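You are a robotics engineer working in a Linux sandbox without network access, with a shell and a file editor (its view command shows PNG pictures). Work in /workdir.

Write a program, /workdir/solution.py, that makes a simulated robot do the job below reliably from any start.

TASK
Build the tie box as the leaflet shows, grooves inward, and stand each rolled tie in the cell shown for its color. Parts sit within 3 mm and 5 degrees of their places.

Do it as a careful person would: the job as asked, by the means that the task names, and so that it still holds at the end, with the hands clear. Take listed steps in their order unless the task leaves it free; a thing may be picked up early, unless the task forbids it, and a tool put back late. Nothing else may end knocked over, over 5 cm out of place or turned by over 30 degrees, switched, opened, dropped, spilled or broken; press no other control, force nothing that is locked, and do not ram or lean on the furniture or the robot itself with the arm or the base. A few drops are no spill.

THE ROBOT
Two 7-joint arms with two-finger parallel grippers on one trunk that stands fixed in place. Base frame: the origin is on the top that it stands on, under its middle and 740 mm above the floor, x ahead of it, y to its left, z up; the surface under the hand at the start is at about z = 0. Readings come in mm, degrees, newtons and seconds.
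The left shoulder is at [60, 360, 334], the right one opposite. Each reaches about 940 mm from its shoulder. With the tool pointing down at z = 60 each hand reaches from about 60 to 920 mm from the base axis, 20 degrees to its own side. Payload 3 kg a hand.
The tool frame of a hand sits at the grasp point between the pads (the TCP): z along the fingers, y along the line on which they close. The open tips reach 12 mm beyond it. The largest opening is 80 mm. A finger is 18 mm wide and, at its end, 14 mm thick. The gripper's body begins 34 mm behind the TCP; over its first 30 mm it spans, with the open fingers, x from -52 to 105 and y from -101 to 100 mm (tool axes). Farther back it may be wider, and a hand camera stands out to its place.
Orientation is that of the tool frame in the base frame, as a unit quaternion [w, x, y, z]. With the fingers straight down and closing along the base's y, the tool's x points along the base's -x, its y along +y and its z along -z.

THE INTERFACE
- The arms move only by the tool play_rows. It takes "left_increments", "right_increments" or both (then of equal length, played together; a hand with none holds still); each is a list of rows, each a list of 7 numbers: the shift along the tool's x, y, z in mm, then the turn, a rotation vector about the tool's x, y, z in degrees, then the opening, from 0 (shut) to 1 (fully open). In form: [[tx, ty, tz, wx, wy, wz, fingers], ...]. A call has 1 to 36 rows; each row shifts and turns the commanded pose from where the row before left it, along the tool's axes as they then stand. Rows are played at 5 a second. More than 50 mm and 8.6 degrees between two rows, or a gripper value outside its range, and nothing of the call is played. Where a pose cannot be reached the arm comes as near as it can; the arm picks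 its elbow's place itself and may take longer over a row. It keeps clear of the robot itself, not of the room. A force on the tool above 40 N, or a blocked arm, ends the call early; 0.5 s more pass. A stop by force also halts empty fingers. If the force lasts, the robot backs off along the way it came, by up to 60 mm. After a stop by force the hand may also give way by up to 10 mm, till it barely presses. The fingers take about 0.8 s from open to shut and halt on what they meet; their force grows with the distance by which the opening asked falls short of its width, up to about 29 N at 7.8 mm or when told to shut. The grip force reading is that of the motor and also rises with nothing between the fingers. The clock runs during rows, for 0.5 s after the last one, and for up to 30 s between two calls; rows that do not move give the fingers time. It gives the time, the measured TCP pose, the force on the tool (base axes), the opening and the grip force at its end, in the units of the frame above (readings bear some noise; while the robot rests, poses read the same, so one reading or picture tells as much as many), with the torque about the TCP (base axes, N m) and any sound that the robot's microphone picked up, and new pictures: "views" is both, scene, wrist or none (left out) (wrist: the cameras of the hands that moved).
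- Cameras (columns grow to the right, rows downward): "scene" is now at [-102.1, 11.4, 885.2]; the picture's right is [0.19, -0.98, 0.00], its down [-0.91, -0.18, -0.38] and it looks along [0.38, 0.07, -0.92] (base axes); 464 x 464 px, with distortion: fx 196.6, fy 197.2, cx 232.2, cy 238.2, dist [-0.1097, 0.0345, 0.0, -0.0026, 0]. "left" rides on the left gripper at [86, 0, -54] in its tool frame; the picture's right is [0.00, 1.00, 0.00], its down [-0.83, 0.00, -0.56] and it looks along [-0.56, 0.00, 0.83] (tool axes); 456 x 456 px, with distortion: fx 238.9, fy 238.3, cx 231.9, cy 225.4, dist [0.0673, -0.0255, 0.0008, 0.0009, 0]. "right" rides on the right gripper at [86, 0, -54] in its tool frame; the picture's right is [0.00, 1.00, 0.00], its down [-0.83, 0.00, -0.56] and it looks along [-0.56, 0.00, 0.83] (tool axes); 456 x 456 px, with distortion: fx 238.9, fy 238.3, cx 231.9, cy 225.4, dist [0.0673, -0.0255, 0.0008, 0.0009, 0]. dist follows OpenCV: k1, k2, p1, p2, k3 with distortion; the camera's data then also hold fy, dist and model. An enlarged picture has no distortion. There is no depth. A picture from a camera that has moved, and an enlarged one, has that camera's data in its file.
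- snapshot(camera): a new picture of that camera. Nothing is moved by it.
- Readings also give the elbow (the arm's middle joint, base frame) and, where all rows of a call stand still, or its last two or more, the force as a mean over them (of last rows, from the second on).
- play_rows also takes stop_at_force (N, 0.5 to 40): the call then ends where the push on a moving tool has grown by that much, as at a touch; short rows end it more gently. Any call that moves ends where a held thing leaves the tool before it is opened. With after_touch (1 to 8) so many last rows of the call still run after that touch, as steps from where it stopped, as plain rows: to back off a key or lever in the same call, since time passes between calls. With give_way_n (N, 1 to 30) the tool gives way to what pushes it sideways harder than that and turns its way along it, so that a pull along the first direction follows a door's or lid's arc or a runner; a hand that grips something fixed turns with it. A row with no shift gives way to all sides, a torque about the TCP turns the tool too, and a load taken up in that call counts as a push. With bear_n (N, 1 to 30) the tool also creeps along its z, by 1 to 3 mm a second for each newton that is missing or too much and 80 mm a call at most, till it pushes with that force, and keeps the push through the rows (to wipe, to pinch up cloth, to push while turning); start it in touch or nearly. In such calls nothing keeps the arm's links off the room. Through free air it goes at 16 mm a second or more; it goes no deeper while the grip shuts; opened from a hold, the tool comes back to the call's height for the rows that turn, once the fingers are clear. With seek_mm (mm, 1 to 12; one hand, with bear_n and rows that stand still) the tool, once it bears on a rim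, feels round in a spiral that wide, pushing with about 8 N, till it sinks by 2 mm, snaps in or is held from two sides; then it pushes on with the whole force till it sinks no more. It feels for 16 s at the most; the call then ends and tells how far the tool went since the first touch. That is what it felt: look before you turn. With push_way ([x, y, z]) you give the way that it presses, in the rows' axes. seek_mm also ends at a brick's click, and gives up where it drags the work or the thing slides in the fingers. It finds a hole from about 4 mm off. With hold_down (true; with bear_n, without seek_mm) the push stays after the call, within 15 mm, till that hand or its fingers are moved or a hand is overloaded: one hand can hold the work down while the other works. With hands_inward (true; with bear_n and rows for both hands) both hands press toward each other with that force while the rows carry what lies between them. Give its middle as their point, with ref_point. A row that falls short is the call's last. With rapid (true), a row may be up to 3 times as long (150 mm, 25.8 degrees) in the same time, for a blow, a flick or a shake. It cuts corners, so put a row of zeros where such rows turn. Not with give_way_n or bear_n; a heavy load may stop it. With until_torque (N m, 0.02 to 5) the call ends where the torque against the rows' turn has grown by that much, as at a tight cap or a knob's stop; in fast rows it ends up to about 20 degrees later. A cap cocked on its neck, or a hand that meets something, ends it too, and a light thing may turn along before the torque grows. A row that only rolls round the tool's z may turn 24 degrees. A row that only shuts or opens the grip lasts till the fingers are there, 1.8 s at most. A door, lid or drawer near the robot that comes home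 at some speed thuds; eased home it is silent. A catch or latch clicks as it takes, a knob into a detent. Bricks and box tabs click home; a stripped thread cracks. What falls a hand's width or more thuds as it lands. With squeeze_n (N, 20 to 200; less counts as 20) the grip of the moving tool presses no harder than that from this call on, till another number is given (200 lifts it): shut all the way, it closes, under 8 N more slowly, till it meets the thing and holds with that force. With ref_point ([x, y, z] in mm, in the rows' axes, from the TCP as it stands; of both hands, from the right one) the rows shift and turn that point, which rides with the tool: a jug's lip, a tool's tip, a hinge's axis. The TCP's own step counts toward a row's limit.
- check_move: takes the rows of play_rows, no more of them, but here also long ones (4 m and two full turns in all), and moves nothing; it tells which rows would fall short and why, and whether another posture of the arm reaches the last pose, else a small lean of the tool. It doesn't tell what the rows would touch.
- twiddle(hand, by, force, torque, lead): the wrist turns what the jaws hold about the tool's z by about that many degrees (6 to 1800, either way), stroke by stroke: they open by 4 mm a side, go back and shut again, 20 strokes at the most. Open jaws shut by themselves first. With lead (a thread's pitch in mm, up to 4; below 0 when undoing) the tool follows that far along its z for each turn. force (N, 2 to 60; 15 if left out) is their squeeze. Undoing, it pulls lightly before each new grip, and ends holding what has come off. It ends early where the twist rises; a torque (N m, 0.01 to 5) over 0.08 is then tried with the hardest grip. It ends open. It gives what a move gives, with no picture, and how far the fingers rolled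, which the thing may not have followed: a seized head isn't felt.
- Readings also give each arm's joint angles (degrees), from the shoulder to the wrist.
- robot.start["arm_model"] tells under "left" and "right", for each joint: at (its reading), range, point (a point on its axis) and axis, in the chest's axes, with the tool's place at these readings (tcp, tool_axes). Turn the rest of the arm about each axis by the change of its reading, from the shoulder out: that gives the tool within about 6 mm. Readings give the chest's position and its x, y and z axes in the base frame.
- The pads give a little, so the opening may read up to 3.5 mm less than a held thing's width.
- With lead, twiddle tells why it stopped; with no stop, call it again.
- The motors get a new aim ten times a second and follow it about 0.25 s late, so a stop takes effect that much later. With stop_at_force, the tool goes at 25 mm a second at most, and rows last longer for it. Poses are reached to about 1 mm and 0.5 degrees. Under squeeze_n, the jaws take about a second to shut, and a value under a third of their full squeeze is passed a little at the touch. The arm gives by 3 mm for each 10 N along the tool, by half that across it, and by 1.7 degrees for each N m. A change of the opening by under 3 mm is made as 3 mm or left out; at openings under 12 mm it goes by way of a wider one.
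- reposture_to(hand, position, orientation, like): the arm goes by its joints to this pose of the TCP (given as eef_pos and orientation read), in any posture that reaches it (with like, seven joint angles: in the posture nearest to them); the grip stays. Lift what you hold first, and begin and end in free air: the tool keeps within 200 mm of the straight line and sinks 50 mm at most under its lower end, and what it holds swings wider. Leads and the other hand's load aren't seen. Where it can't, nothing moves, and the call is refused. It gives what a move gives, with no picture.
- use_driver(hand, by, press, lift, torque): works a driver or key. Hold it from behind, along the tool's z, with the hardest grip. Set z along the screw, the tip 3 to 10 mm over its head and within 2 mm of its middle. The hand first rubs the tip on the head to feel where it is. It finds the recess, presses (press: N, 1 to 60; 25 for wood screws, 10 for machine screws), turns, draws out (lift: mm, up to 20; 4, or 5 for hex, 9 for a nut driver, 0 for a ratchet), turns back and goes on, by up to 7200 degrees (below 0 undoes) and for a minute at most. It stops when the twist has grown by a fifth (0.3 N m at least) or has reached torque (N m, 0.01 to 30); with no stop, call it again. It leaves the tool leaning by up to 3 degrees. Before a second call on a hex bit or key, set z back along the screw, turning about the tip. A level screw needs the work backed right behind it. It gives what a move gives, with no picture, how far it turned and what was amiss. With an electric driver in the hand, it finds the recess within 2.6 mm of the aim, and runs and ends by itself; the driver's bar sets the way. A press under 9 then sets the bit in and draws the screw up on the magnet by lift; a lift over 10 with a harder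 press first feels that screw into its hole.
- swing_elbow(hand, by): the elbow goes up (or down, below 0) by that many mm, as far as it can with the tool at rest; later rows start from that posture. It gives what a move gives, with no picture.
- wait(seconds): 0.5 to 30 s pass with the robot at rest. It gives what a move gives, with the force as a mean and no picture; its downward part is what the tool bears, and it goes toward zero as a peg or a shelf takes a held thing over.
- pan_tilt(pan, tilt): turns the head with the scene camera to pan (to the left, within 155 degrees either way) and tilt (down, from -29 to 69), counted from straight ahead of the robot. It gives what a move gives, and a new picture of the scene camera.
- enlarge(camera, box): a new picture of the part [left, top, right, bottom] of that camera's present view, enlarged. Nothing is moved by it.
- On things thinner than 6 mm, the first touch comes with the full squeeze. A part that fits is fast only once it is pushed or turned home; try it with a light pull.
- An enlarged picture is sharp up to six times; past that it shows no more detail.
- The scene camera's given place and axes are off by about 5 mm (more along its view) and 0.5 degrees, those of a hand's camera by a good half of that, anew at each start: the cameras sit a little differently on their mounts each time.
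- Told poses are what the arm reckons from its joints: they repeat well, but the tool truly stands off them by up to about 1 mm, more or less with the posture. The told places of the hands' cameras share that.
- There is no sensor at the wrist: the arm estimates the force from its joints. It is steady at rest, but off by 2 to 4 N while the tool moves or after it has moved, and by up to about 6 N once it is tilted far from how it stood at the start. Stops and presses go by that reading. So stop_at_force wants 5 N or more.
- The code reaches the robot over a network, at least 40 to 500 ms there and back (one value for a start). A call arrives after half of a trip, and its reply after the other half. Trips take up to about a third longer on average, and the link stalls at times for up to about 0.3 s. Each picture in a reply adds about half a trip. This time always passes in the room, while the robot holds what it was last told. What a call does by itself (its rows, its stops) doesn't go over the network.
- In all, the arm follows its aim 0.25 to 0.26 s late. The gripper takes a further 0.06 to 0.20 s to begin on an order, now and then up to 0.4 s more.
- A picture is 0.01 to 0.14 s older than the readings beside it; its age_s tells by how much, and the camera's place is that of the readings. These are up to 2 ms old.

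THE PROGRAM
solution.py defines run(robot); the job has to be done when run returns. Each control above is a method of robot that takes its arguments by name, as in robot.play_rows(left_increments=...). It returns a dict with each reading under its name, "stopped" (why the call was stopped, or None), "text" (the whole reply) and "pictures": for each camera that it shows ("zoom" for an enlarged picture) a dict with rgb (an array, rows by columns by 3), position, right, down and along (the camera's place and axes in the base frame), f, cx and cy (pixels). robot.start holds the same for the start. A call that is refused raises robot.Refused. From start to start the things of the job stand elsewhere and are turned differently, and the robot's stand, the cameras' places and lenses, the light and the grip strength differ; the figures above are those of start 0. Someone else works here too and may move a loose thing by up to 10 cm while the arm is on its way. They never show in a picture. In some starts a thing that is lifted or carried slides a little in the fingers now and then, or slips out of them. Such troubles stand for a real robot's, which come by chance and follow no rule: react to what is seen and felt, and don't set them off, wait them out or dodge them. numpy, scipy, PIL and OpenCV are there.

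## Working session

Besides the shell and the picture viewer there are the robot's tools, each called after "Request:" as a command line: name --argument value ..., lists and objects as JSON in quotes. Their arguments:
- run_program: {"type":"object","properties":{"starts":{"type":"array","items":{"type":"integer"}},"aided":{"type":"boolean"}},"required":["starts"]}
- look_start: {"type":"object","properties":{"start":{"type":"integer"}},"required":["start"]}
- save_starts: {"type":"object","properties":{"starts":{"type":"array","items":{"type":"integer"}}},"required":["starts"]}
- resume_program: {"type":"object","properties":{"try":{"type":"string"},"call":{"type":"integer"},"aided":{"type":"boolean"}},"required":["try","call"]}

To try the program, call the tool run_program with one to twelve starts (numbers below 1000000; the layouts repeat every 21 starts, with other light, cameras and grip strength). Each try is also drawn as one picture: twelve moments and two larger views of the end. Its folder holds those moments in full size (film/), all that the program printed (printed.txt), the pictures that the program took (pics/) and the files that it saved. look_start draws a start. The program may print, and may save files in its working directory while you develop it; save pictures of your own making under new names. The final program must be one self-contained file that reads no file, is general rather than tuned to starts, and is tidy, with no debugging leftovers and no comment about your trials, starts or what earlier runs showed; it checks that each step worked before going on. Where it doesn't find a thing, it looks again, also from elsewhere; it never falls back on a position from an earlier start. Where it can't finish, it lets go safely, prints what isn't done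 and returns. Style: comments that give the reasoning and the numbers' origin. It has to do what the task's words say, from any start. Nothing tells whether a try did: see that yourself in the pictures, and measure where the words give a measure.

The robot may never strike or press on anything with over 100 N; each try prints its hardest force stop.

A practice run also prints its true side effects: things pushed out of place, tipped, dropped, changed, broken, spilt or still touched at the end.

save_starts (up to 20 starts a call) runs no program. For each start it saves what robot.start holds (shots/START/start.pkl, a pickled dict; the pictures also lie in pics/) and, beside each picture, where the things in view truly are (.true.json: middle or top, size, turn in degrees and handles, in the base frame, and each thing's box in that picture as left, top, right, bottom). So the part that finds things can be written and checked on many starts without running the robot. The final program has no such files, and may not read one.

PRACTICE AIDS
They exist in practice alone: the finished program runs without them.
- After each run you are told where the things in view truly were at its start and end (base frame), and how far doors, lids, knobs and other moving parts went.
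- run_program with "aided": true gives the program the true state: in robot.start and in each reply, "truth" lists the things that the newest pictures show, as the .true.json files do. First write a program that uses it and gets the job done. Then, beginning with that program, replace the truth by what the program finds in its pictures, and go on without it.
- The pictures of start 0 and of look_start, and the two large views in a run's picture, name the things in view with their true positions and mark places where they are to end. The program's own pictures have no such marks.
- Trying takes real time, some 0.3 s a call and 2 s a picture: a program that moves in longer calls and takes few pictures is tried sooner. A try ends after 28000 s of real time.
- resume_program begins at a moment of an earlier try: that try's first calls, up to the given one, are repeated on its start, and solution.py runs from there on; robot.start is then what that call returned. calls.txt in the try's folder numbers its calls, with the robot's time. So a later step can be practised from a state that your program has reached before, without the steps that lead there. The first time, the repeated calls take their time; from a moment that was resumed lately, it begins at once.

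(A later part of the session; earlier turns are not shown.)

Request:
run_program --starts '[2]' --aided true

```text
start 2: the program ran to its end; ended at 2 s after 6 calls; force stops 0; side effects: none; picture: runs/003_start2/film.png
truly, at the start (base frame, mm): tie box base middle [281.0, 215.0, 16.0], turned -97.0 degrees; corner post middle [419.0, 96.0, 30.0], turned 21.0 degrees; corner post middle [44.0, 165.0, 30.0], turned 89.0 degrees; corner post middle [301.0, -216.0, 30.0], turned 149.0 degrees; corner post middle [405.0, -29.0, 30.0], turned -80.0 degrees; long wall middle [360.0, 601.0, 33.0], turned -34.0 degrees; long wall middle [340.0, 571.0, 33.0], turned -34.0 degrees; long divider middle [320.0, 541.0, 31.0], turned -34.0 degrees; short wall middle [299.0, 511.0, 33.0], turned -34.0 degrees; short wall middle [279.0, 481.0, 33.0], turned -34.0 degrees; cross divider middle [259.0, 452.0, 31.0], turned -34.0 degrees; cross divider middle [239.0, 422.0, 31.0], turned -34.0 degrees; red silk tie middle [234.0, -325.0, 38.0], turned 16.0 degrees; blue silk tie middle [104.0, -47.0, 38.0], turned -120.0 degrees; yellow silk tie middle [268.0, -111.0, 38.0], turned -99.0 degrees; green silk tie middle [161.0, -160.0, 38.0], turned -88.0 degrees
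truly, at the end (base frame, mm): tie box base middle [281.0, 215.0, 16.0], turned -97.0 degrees; corner post middle [419.0, 96.0, 30.0], turned 21.0 degrees; corner post middle [44.0, 165.0, 30.0], turned 89.0 degrees; corner post middle [301.0, -216.0, 30.0], turned 149.0 degrees; corner post middle [405.0, -29.0, 30.0], turned -80.0 degrees; long wall middle [360.0, 601.0, 33.0], turned -34.0 degrees; long wall middle [340.0, 571.0, 33.0], turned -34.0 degrees; long divider middle [320.0, 541.0, 31.0], turned -34.0 degrees; short wall middle [299.0, 511.0, 33.0], turned -34.0 degrees; short wall middle [279.0, 481.0, 33.0], turned -34.0 degrees; cross divider middle [259.0, 452.0, 31.0], turned -34.0 degrees; cross divider middle [239.0, 422.0, 31.0], turned -34.0 degrees; red silk tie middle [234.0, -325.0, 38.0], turned 16.0 degrees; blue silk tie middle [104.0, -47.0, 38.0], turned -120.0 degrees; yellow silk tie middle [268.0, -111.0, 38.0], turned -99.0 degrees; green silk tie middle [161.0, -160.0, 38.0], turned -88.0 degrees
name': 'tie box base', 'centre': [281.0, 215.0, 16.0], 'size': [253.0, 182.0, 32.0], 'yaw': -97.0, 'tilt': 0, 'foot_top_z': [0.0, 32.0]}
{'name': 'corner post', 'centre': [419.0, 96.0, 30.0], 'size': [24.0, 24.0, 60.0], 'yaw': 21.0, 'tilt': 0, 'foot_top_z': [0.0, 60.0]}
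{'name': 'corner post', 'centre': [44.0, 165.0, 30.0], 'size': [24.0, 24.0, 60.0], 'yaw': 89.0, 'tilt': 0, 'foot_top_z': [0.0, 60.0]}
{'name': 'corner post', 'centre': [301.0, -216.0, 30.0], 'size': [24.0, 24.0, 60.0], 'yaw': 149.0, 'tilt': 0, 'foot_top_z': [0.0, 60.0]}
{'name': 'corner post', 'centre': [405.0, -29.0, 30.0], 'size': [24.0, 24.0, 60.0], 'yaw': -80.0, 'tilt': 0, 'foot_top_z': [0.0, 60.0]}
{'name': 'long wall', 'centre': [360.0, 601.0, 33.0], 'size': [204.0, 9.0, 50.0], 'yaw': -34.0, 'tilt': 0, 'foot_top_z': [8.0, 58.0]}
{'name': 'long wall', 'centre': [340.0, 571.0, 33.0], 'size': [204.0, 9.0, 50.0], 'yaw': -34.0, 'tilt': 0, 'foot_top_z': [8.0, 58.0]}
{'name': 'long divider', 'centre': [320.0, 541.0, 31.0], 'size': [213.0, 5.0, 46.0], 'yaw': -34.0, 'tilt': 0, 'foot_top_z': [8.0, 54.0]}
{'name': 'short wall', 'centre': [299.0, 511.0, 33.0], 'size': [133.0, 9.0, 50.0], 'yaw': -34.0, 'tilt': 0, 'foot_top_z': [8.0, 58.0]}
{'name': 'short wall', 'centre': [279.0, 481.0, 33.0], 'size': [133.0, 9.0, 50.0], 'yaw': -34.0, 'tilt': 0, 'foot_top_z': [8.0, 58.0]}
{'name': 'cross divider', 'centre': [259.0, 452.0, 31.0], 'size': [142.0, 5.0, 46.0], 'yaw': -34.0, 'tilt': 0, 'foot_top_z': [8.0, 54.0]}
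{'name': 'cross divider', 'centre': [239.0, 422.0, 31.0], 'size': [142.0, 5.0, 46.0], 'yaw': -34.0, 'tilt': 0, 'foot_top_z': [8.0, 54.0]}
{'name': 'red silk tie', 'centre': [234.0, -325.0, 38.0], 'size': [52.0, 52.0, 75.0], 'yaw': 16.0, 'tilt': 0, 'foot_top_z': [0.0, 75.0]}
{'name': 'blue silk tie', 'centre': [104.0, -47.0, 38.0], 'size': [52.0, 52.0, 75.0], 'yaw': -120.0, 'tilt': 0, 'foot_top_z': [0.0, 75.0]}
{'name': 'yellow silk tie', 'centre': [268.0, -111.0, 38.0], 'size': [52.0, 52.0, 75.0], 'yaw': -99.0, 'tilt': 0, 'foot_top_z': [0.0, 75.0]}
{'name': 'green silk tie', 'centre': [161.0, -160.0, 38.0], 'size': [52.0, 52.0, 75.0], 'yaw': -88.0, 'tilt': 0, 'foot_top_z': [0.0, 75.0]}
taken
2.03 times; it has an f, cx and cy of its own
{'position': array([551.2,   3. , 356.2]), 'right': array([-7.0e-04,  1.0e+00, -1.6e-03]), 'down': array([0.8266, 0.0015, 0.5628]), 'along': array([ 5.628e-01, -8.000e-04, -8.266e-01]), 'f': 485.9, 'cx': 165.3, 'cy': 446.8, 'age_s': 0.029, 'rgb': (456, 456, 3)}
```

```bash
cd /workdir; ls -R runs/003_start2 | head -50; cat runs/003_start2/calls.txt; grep -v "^{'name" runs/003_start2/printed.txt | cut -c1-600
```

```text
runs/003_start2:
calls.txt
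film
film.png
pics
printed.txt
solution.py

runs/003_start2/film:
00_0s.png
01_0s.png
02_0s.png
03_0s.png
04_0s.png
05_0s.png
06_2s.png
07_2s.png
08_2s.png
09_2s.png
10_2s.png
11_2s.png

runs/003_start2/pics:
000_left.json
000_left.png
000_right.json
000_right.png
000_scene.json
000_scene.png
001_zoom.json
001_zoom.png
002_zoom.json
002_zoom.png
003_zoom.json
003_zoom.png
004_zoom.json
004_zoom.png
005_right.json
005_right.png
006_zoom.json
006_zoom.png
1 0.1 s enlarge
2 0.5 s enlarge
3 0.9 s enlarge
4 1.3 s enlarge
5 1.7 s snapshot
6 2.1 s enlarge
['stopped', 'text', 't', 'left_eef_pos', 'left_orientation', 'left_wrist_force', 'left_torque', 'left_width', 'left_gripper_force', 'left_joint angles', 'left_elbow', 'right_eef_pos', 'right_orientation', 'right_wrist_force', 'right_torque', 'right_width', 'right_gripper_force', 'right_joint angles', 'right_elbow', 'chest position', 'chest axes', 'head pan, tilt', 'truth', 'pictures', 'arm_model']
3.46 times; it has an f, cx and cy of its own
{'position': array([-95.1,  14. , 891.5]), 'right': array([ 0.2106, -0.9776,  0.    ]), 'down': array([-0.8605, -0.1853, -0.4746]), 'along': array([ 0.464 ,  0.0999, -0.8802]), 'f': 921.8, 'cx': 209.8, 'cy': 443.1, 'age_s': 0.036, 'rgb': (464, 464, 3)}
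5.10 times; it has an f, cx and cy of its own
{'position': array([-95.1,  14. , 891.5]), 'right': array([ 0.2106, -0.9776,  0.    ]), 'down': array([-0.8604, -0.1854, -0.4746]), 'along': array([ 0.464 ,  0.1   , -0.8802]), 'f': 1357.4, 'cx': 398.1, 'cy': 155.5, 'age_s': 0.049, 'rgb': (464, 464, 3)}
4.89 times; it has an f, cx and cy of its own
{'position': array([-95.1,  14. , 891.5]), 'right': array([ 0.2106, -0.9776,  0.    ]), 'down': array([-0.8604, -0.1854, -0.4746]), 'along': array([ 0.464 ,  0.1   , -0.8802]), 'f': 1301.5, 'cx': 769.2, 'cy': 263.2, 'age_s': 0.018, 'rgb': (464, 464, 3)}
5.01 times; it has an f, cx and cy of its own
{'position': array([-95.1,  14. , 891.5]), 'right': array([ 0.2106, -0.9776,  0.    ]), 'down': array([-0.8604, -0.1854, -0.4746]), 'along': array([ 0.464 ,  0.1   , -0.8802]), 'f': 1333.4, 'cx': -49.2, 'cy': 104.6, 'age_s': 0.041, 'rgb': (464, 464, 3)}
taken
2.03 times; it has an f, cx and cy of its own
{'position': array([551.2,   3. , 356.2]), 'right': array([-7.0e-04,  1.0e+00, -1.6e-03]), 'down': array([0.8266, 0.0015, 0.5628]), 'along': array([ 5.628e-01, -8.000e-04, -8.266e-01]), 'f': 485.9, 'cx': 165.3, 'cy': 446.8, 'age_s': 0.029, 'rgb': (456, 456, 3)}
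```

```bash
cd /workdir; cat > tmp/mont.py <<'E'
import sys,cv2,numpy as np
out=sys.argv[1]; cols=int(sys.argv[2]); size=int(sys.argv[3]); fs=sys.argv[4:]
ims=[]
for f in fs:
    im=cv2.imread(f); h,w=im.shape[:2]; s=size/max(h,w)
    im=cv2.resize(im,None,fx=s,fy=s,interpolation=cv2.INTER_CUBIC if s>1 else cv2.INTER_AREA)
    c=np.zeros((size,size,3),np.uint8); c[:im.shape[0],:im.shape[1]]=im[:size,:size]
    cv2.putText(c,f.split('/')[-1][:-4],(3,14),0,0.5,(0,255,255),1)
    ims.append(c)
while len(ims)%cols: ims.append(np.zeros_like(ims[0]))
cv2.imwrite(out,np.vstack([np.hstack(ims[i:i+cols]) for i in range(0,len(ims),cols)]))
E
python3 tmp/mont.py tmp/a.png 2 700 runs/003_start2/pics/00[1-4]_zoom.png
```

```text
(no output)
```

View /workdir/tmp/a.png

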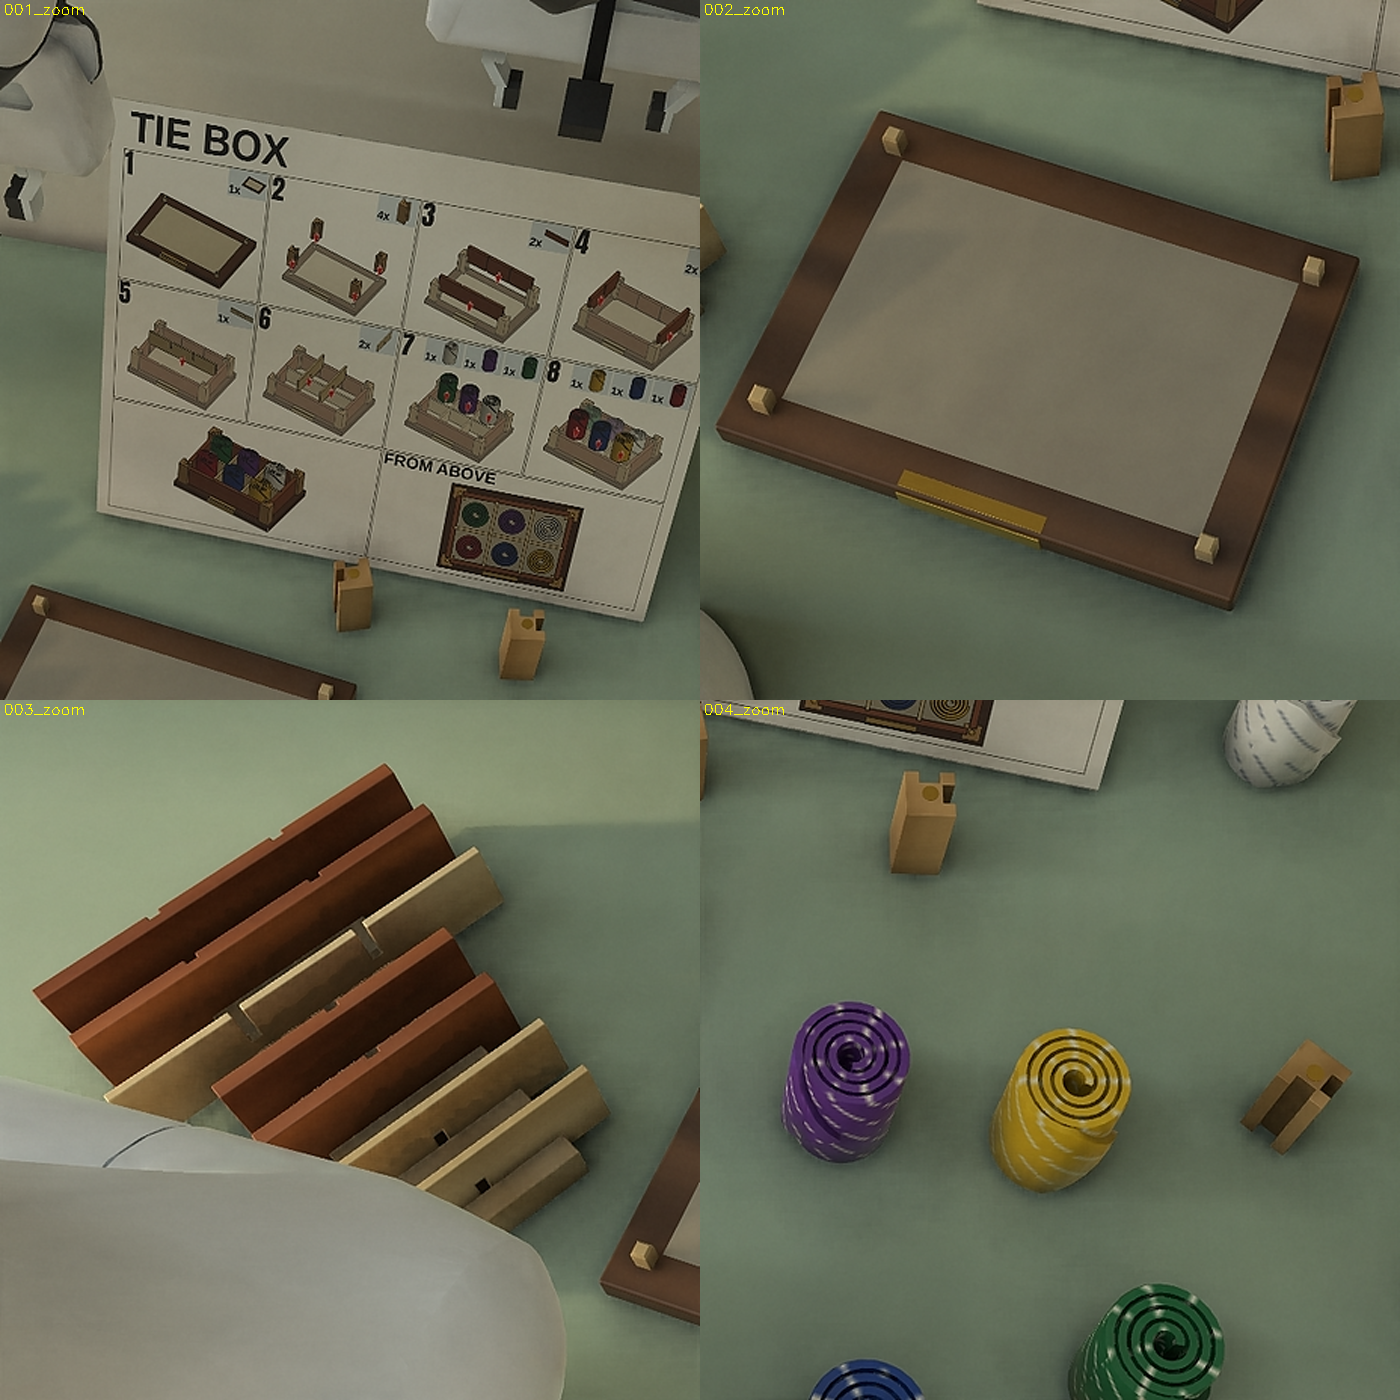

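View /workdir/runs/003_start2/film.png

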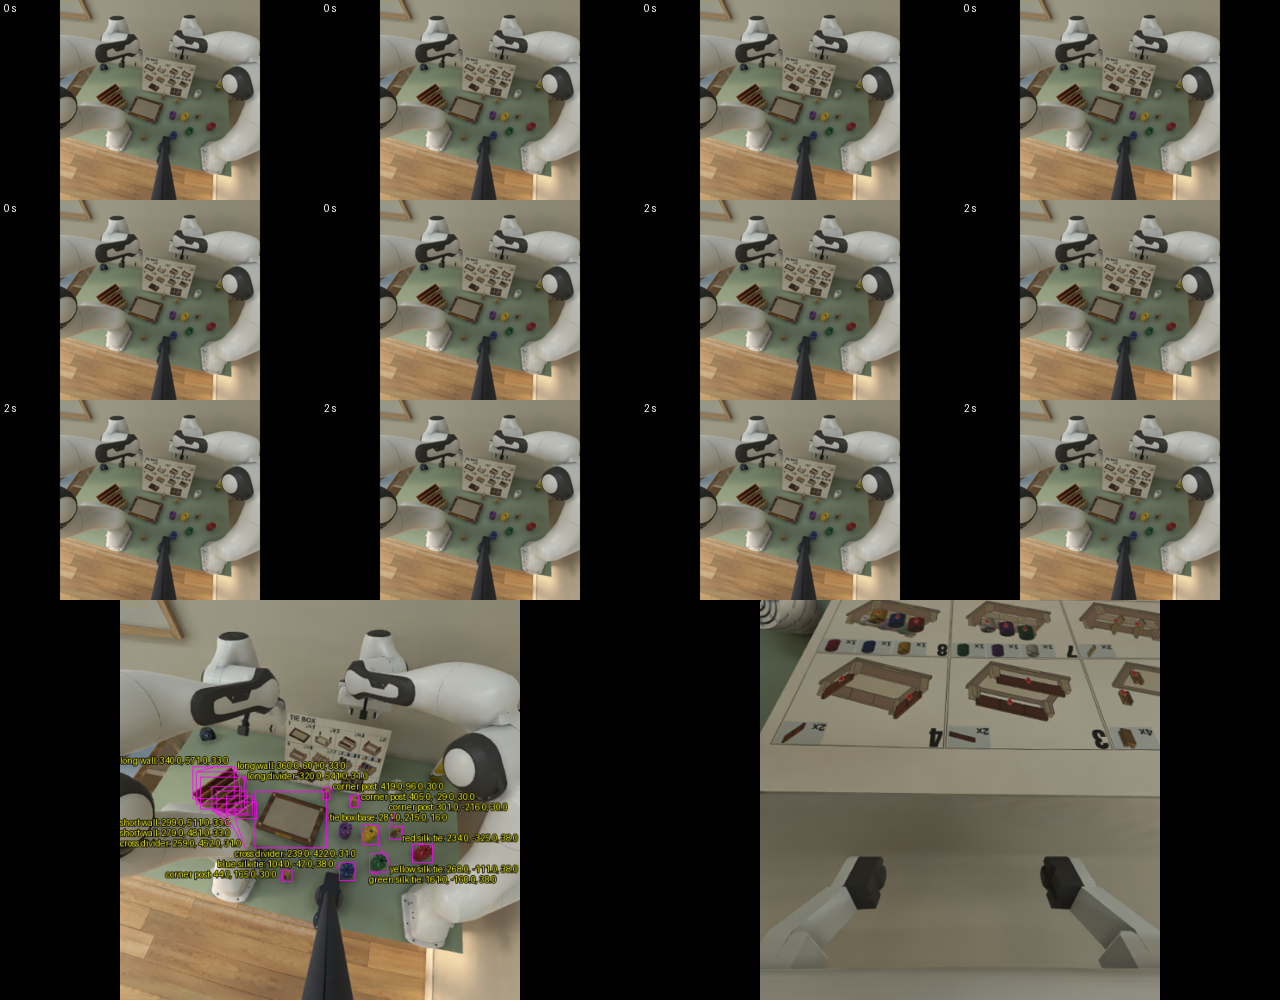

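```bash
cd /workdir; mkdir -p dev; cat > dev/explib.py <<'E'
import numpy as np, cv2, pickle, time
from scipy.spatial.transform import Rotation as Rot
np.set_printoptions(precision=2, suppress=True, linewidth=160)
def project(pic, P):
    d = np.atleast_2d(P) - pic['position']
    x = d @ pic['right'] / (d @ pic['along']); y = d @ pic['down'] / (d @ pic['along'])
    k = pic.get('dist', np.zeros(5)); r2 = x*x+y*y
    g = 1 + k[0]*r2 + k[1]*r2*r2
    return np.c_[pic['cx']+pic['f']*(x*g+2*k[2]*x*y+k[3]*(r2+2*x*x)), pic['cy']+pic.get('fy',pic['f'])*(y*g+k[2]*(r2+2*y*y)+2*k[3]*x*y)]
def quat2R(q): return Rot.from_quat([q[1],q[2],q[3],q[0]]).as_matrix()
def Rz(a): return Rot.from_euler('z',a,degrees=True).as_matrix()
def Ry(a): return Rot.from_euler('y',a,degrees=True).as_matrix()
DOWN=np.diag([-1.,1,-1])
def down(yaw, tilt=0): return Rz(yaw)@Ry(tilt)@DOWN
CAM=np.array([86,0,-54.]); ALONG=np.array([-0.56,0,0.83])/np.hypot(.56,.83)
class X:
    def __init__(s, robot):
        s.r=robot; s.last=dict(robot.start); s.open={'left':1.,'right':1.}; s.views={}
        s.views.update(robot.start.get('pictures',{}))
    def pose(s,h): return np.array(s.last[h+'_eef_pos']), quat2R(s.last[h+'_orientation'])
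    def rows(s,p0,R0,p,R,op,step=45,ang=8):
        rv=Rot.from_matrix(R0.T@R).as_rotvec(degrees=True)
        n=int(max(1,np.ceil(np.linalg.norm(p-p0)/step),np.ceil(np.linalg.norm(rv)/ang)))
        out=[];Rc=R0
        for i in range(n):
            out.append([*map(float,Rc.T@(p-p0)/n),*map(float,rv/n),float(op)]); Rc=Rc@Rot.from_rotvec(rv/n,degrees=True).as_matrix()
        return out
    def go(s,h,p,R=None,op=None,step=45,verbose=True,**kw):
        p0,R0=s.pose(h); p=np.array(p,float)
        if R is None: R=R0
        if op is not None: s.open[h]=op
        rows=s.rows(p0,R0,p,R,s.open[h],step)
        while rows:
            r=s.r.play_rows(**{h+'_increments':rows[:36]},**kw); rows=rows[36:]; s.last.update(r)
            if r['stopped']: break
        p1,R1=s.pose(h)
        if verbose: print(h,'go',p,'err',p1-p,Rot.from_matrix(R1@R.T).as_rotvec(degrees=True),'q',r[h+'_joint angles'],'F',r[h+'_wrist_force'],'w',r[h+'_width'],r['stopped'],'t',r['t'])
        return r
    def look(s,h,P,yaw,dist,tilt=0):
        R=down(yaw,tilt); return s.go(h,np.array(P)-R@(CAM+ALONG*dist),R)
    def snap(s,c):
        r=s.r.snapshot(camera=c); s.views[c]=r['pictures'][c]; return s.views[c]
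    def zoom(s,c,P,half):
        u,v=project(s.views[c],np.array(P,float))[0]
        r=s.r.enlarge(camera=c,box=[int(u-half),int(v-half),int(u+half),int(v+half)])
        return r['pictures']['zoom']
E
cat dev/explib.py > solution.py; cat >> solution.py <<'E'
def run(robot):
    x=X(robot)
    r=x.go('right',[560,-100,380],down(0)); print(r['text'])
    x.go('right',[300,-150,300])
    # post at 301,-216 yaw 149
    x.look('right',[301,-216,60],0,200,34); x.snap('right'); x.zoom('right',[301,-216,50],40)
    x.look('right',[301,-216,40],40,200,0); x.snap('right'); x.zoom('right',[301,-216,30],50)
    x.look('right',[268,-111,75],40,200,34); x.snap('right'); x.zoom('right',[268,-111,75],45)
    x.go('right',[300,-100,330],down(0))
    x.look('right',[520,100,110],0,330,-15); x.snap('right'); 
    x.zoom('right',[490,30,50],60);x.zoom('right',[490,200,50],70);x.zoom('right',[530,200,130],100);x.zoom('right',[530,30,130],100)
    x.go('right',[300,-300,350],down(0))
    x.look('left',[281,215,12],-7,260,34); x.snap('left'); x.zoom('left',[281,215,12],140)
    B=Rz(-97)
    for a,b in [(1,1),(-1,-1)]:
        x.zoom('left',np.array([281,215,20])+B@[a*108,b*73,0],38)
    x.look('left',[300,510,50],-34,260,34); x.snap('left'); x.zoom('left',[300,510,50],140)
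    x.zoom('left',[340,571,55],60)
    x.look('left',[300,510,30],56,300,0); x.snap('left'); x.zoom('left',[300,510,30],120)
    x.look('left',[300,510,30],-34,300,0); x.snap('left'); x.zoom('left',[300,510,30],120)
    x.look('left',[300,510,30],-124,300,0); x.snap('left'); x.zoom('left',[300,510,30],120)
E
```

```text
(no output)
```

Request:
run_program --starts '[2]'

```text
start 2: the program ran to its end; ended at 38 s after 37 calls; force stops 0; side effects: pressed on workroom wall west with the arm or base; picture: runs/004_start2/film.png
truly, at the start (base frame, mm): tie box base middle [281.0, 215.0, 16.0], turned -97.0 degrees; corner post middle [419.0, 96.0, 30.0], turned 21.0 degrees; corner post middle [44.0, 165.0, 30.0], turned 89.0 degrees; corner post middle [301.0, -216.0, 30.0], turned 149.0 degrees; corner post middle [405.0, -29.0, 30.0], turned -80.0 degrees; long wall middle [360.0, 601.0, 33.0], turned -34.0 degrees; long wall middle [340.0, 571.0, 33.0], turned -34.0 degrees; long divider middle [320.0, 541.0, 31.0], turned -34.0 degrees; short wall middle [299.0, 511.0, 33.0], turned -34.0 degrees; short wall middle [279.0, 481.0, 33.0], turned -34.0 degrees; cross divider middle [259.0, 452.0, 31.0], turned -34.0 degrees; cross divider middle [239.0, 422.0, 31.0], turned -34.0 degrees; red silk tie middle [234.0, -325.0, 38.0], turned 16.0 degrees; blue silk tie middle [104.0, -47.0, 38.0], turned -120.0 degrees; yellow silk tie middle [268.0, -111.0, 38.0], turned -99.0 degrees; green silk tie middle [161.0, -160.0, 38.0], turned -88.0 degrees
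truly, at the end (base frame, mm): tie box base middle [281.0, 215.0, 16.0], turned -97.0 degrees; corner post middle [419.0, 96.0, 30.0], turned 21.0 degrees; corner post middle [44.0, 165.0, 30.0], turned 89.0 degrees; corner post middle [301.0, -216.0, 30.0], turned 149.0 degrees; corner post middle [405.0, -29.0, 30.0], turned -80.0 degrees; long wall middle [360.0, 601.0, 33.0], turned -34.0 degrees; long wall middle [340.0, 571.0, 33.0], turned -34.0 degrees; long divider middle [320.0, 541.0, 31.0], turned -34.0 degrees; short wall middle [299.0, 511.0, 33.0], turned -34.0 degrees; short wall middle [279.0, 481.0, 33.0], turned -34.0 degrees; cross divider middle [259.0, 452.0, 31.0], turned -34.0 degrees; cross divider middle [239.0, 422.0, 31.0], turned -34.0 degrees; red silk tie middle [234.0, -325.0, 38.0], turned 16.0 degrees; blue silk tie middle [104.0, -47.0, 38.0], turned -120.0 degrees; yellow silk tie middle [268.0, -111.0, 38.0], turned -99.0 degrees; green silk tie middle [161.0, -160.0, 38.0], turned -88.0 degrees
[0.0, 0.0, 1.0, 0.0]
right_wrist_force: [-1.1, -1.4, -0.2]
right_torque: [0.05, -0.05, 0.1]
right_width: 80.2
right_gripper_force: 0.0
right_joint angles: [25.0, 1.1, 2.6, 110.0, -0.1, 68.8, 27.5]
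right_elbow: [139.1, -319.1, 648.0]
right joints allow a turn about the tool's z of: [90.0, -230.0]
chest position: [0.1, -0.1, 334.0]
chest axes: [[1.0, -0.0001, 0.0], [0.0001, 1.0, 0.0], [0.0, 0.0, 1.0]]
head pan, tilt: [12.2, 61.7]
right go [ 300. -150.  300.] err [-1.2 -0.3 -0.4] [ 0.   -0.11  0.  ] q [32.7, -41.3, 8.5, 160.8, 6.4, 60.3, 35.9] F [-0.3, 0.0, 0.5] w 80.2 None t 5.1
right go [ 342.07 -216.    167.14] err [ 0.03 -0.7   0.26] [ 0.11  0.44 -0.03] q [27.5, -3.5, -6.9, 148.5, 12.1, 68.0, 12.9] F [0.0, -1.5, 0.5] w 80.2 None t 6.8
right go [ 281.19 -232.62  151.79] err [6.41 2.62 1.41] [-1.46  3.01 -4.  ] q [76.2, -49.0, -64.5, 173.8, -57.1, 54.3, 31.4] F [-0.5, -0.1, 0.7] w 80.2 None t 10.2
right go [299.47 -84.6  182.14] err [0.03 0.8  1.46] [-0.16  0.34 -0.12] q [143.8, -27.5, -95.8, 136.4, -18.7, 77.4, 26.0] F [0.1, -0.5, 0.1] w 80.2 None t 12.6
right go [ 300. -100.  330.] err [ 0.  -1.8 -0.6] [ 0.46 -0.34 -0.34] q [90.9, -45.9, -39.3, 151.3, -29.1, 69.4, 72.4] F [-1.0, 0.4, -1.1] w 80.2 None t 15.5
right go [367.96 100.   296.57] err [-1.36  0.5  -0.87] [-0.53  0.52  0.51] q [108.1, 0.1, -48.9, 126.2, -17.0, 47.7, 69.4] F [-1.4, 1.5, -0.7] w 80.2 None t 17.3
right go [ 300. -300.  350.] err [ 16.4 102.3 -13.6] [ 0.46 -4.47  0.57] q [76.8, -61.2, -36.7, 158.6, -36.1, 76.6, 64.2] F [-0.9, -2.0, -0.9] w 80.2 stopped in row 9 (right hand): the arm was blocked (forearm on something outside); the commanded pose is now the measured one t 22.5
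left go [321.76 210.   179.14] err [-0.16  0.8  -0.14] [ 0.25 -0.01 -0.03] q [13.6, -7.4, 10.8, 150.6, 11.2, 70.0, 9.9] F [1.5, 1.9, -2.3] w 80.2 None t 25.1
left go [334.05 487.04 217.14] err [ 0.45  0.96 -1.04] [-0.37  0.03  0.18] q [-4.7, -18.1, -7.3, 155.7, -26.9, 70.1, -29.5] F [1.5, -2.3, -2.8] w 80.2 None t 28.9
left go [254.26 442.19 224.69] err [8.14 4.31 0.01] [-0.55  3.48 -7.43] q [33.7, -98.2, -62.8, 173.6, -61.7, 103.9, 76.9] F [-0.8, 1.9, -3.4] w 80.2 None t 33.7
left go [232.19 555.74 224.69] err [  28.31 -102.24   -0.29] [ 2.21  2.56 77.31] q [32.2, -98.7, -62.9, 173.8, -62.5, 104.3, 70.2] F [-1.3, 0.0, -1.9] w 80.2 None t 35.4
left go [345.74 577.81 224.69] err [ -80.74 -117.11   -0.29] [  4.23   0.61 157.67] q [31.7, -96.3, -63.1, 172.8, -62.7, 102.4, 59.2] F [0.5, -0.1, -3.0] w 80.2 None t 37.3
```

```bash
cd /workdir; ls runs/004_start2/pics/*.png; head -30 runs/004_start2/printed.txt; python3 tmp/mont.py tmp/a.png 3 500 $(ls runs/004_start2/pics/*.png | sed -n 4,12p);  python3 tmp/mont.py tmp/b.png 3 500 $(ls runs/004_start2/pics/*.png | sed -n 13,24p)
```

```text
runs/004_start2/pics/000_left.png
runs/004_start2/pics/000_right.png
runs/004_start2/pics/000_scene.png
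runs/004_start2/pics/005_right.png
runs/004_start2/pics/006_zoom.png
runs/004_start2/pics/009_right.png
runs/004_start2/pics/010_zoom.png
runs/004_start2/pics/012_right.png
runs/004_start2/pics/013_zoom.png
runs/004_start2/pics/017_right.png
runs/004_start2/pics/018_zoom.png
runs/004_start2/pics/019_zoom.png
runs/004_start2/pics/020_zoom.png
runs/004_start2/pics/021_zoom.png
runs/004_start2/pics/025_left.png
runs/004_start2/pics/026_zoom.png
runs/004_start2/pics/027_zoom.png
runs/004_start2/pics/028_zoom.png
runs/004_start2/pics/031_left.png
runs/004_start2/pics/032_zoom.png
runs/004_start2/pics/033_zoom.png
runs/004_start2/pics/035_left.png
runs/004_start2/pics/036_zoom.png
runs/004_start2/pics/039_left.png
runs/004_start2/pics/040_zoom.png
runs/004_start2/pics/042_left.png
runs/004_start2/pics/043_zoom.png
right go [ 560. -100.  380.] err [ 0.9  0.6 -0.2] [0. 0. 0.] q [25.0, 1.1, 2.6, 110.0, -0.1, 68.8, 27.5] F [-1.1, -1.4, -0.2] w 80.2 None t 2.2
t: 2.2
left_eef_pos: [435.8, 337.6, 348.0]
left_orientation: [0.0, -0.001, 1.0, 0.0]
left_wrist_force: [-0.2, 0.4, -0.5]
left_torque: [0.01, -0.04, 0.01]
left_width: 80.2
left_gripper_force: 0.0
left_joint angles: [2.9, -31.2, 0.4, 146.9, 0.3, 64.4, 3.2]
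left_elbow: [-33.0, 363.8, 647.2]
right_eef_pos: [560.9, -99.4, 379.8]
right_orientation: [0.0, 0.0, 1.0, 0.0]
right_wrist_force: [-1.1, -1.4, -0.2]
right_torque: [0.05, -0.05, 0.1]
right_width: 80.2
right_gripper_force: 0.0
right_joint angles: [25.0, 1.1, 2.6, 110.0, -0.1, 68.8, 27.5]
right_elbow: [139.1, -319.1, 648.0]
right joints allow a turn about the tool's z of: [90.0, -230.0]
chest position: [0.1, -0.1, 334.0]
chest axes: [[1.0, -0.0001, 0.0], [0.0001, 1.0, 0.0], [0.0, 0.0, 1.0]]
head pan, tilt: [12.2, 61.7]
right go [ 300. -150.  300.] err [-1.2 -0.3 -0.4] [ 0.   -0.11  0.  ] q [32.7, -41.3, 8.5, 160.8, 6.4, 60.3, 35.9] F [-0.3, 0.0, 0.5] w 80.2 None t 5.1
right go [ 342.07 -216.    167.14] err [ 0.03 -0.7   0.26] [ 0.11  0.44 -0.03] q [27.5, -3.5, -6.9, 148.5, 12.1, 68.0, 12.9] F [0.0, -1.5, 0.5] w 80.2 None t 6.8
right go [ 281.19 -232.62  151.79] err [6.41 2.62 1.41] [-1.46  3.01 -4.  ] q [76.2, -49.0, -64.5, 173.8, -57.1, 54.3, 31.4] F [-0.5, -0.1, 0.7] w 80.2 None t 10.2
right go [299.47 -84.6  182.14] err [0.03 0.8  1.46] [-0.16  0.34 -0.12] q [143.8, -27.5, -95.8, 136.4, -18.7, 77.4, 26.0] F [0.1, -0.5, 0.1] w 80.2 None t 12.6
right go [ 300. -100.  330.] err [ 0.  -1.8 -0.6] [ 0.46 -0.34 -0.34] q [90.9, -45.9, -39.3, 151.3, -29.1, 69.4, 72.4] F [-1.0, 0.4, -1.1] w 80.2 None t 15.5
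right go [367.96 100.   296.57] err [-1.36  0.5  -0.87] [-0.53  0.52  0.51] q [108.1, 0.1, -48.9, 126.2, -17.0, 47.7, 69.4] F [-1.4, 1.5, -0.7] w 80.2 None t 17.3
right go [ 300. -300.  350.] err [ 16.4 102.3 -13.6] [ 0.46 -4.47  0.57] q [76.8, -61.2, -36.7, 158.6, -36.1, 76.6, 64.2] F [-0.9, -2.0, -0.9] w 80.2 stopped in row 9 (right hand): the arm was blocked (forearm on something outside); the commanded pose is now the measured one t 22.5
left go [321.76 210.   179.14] err [-0.16  0.8  -0.14] [ 0.25 -0.01 -0.03] q [13.6, -7.4, 10.8, 150.6, 11.2, 70.0, 9.9] F [1.5, 1.9, -2.3] w 80.2 None t 25.1
```

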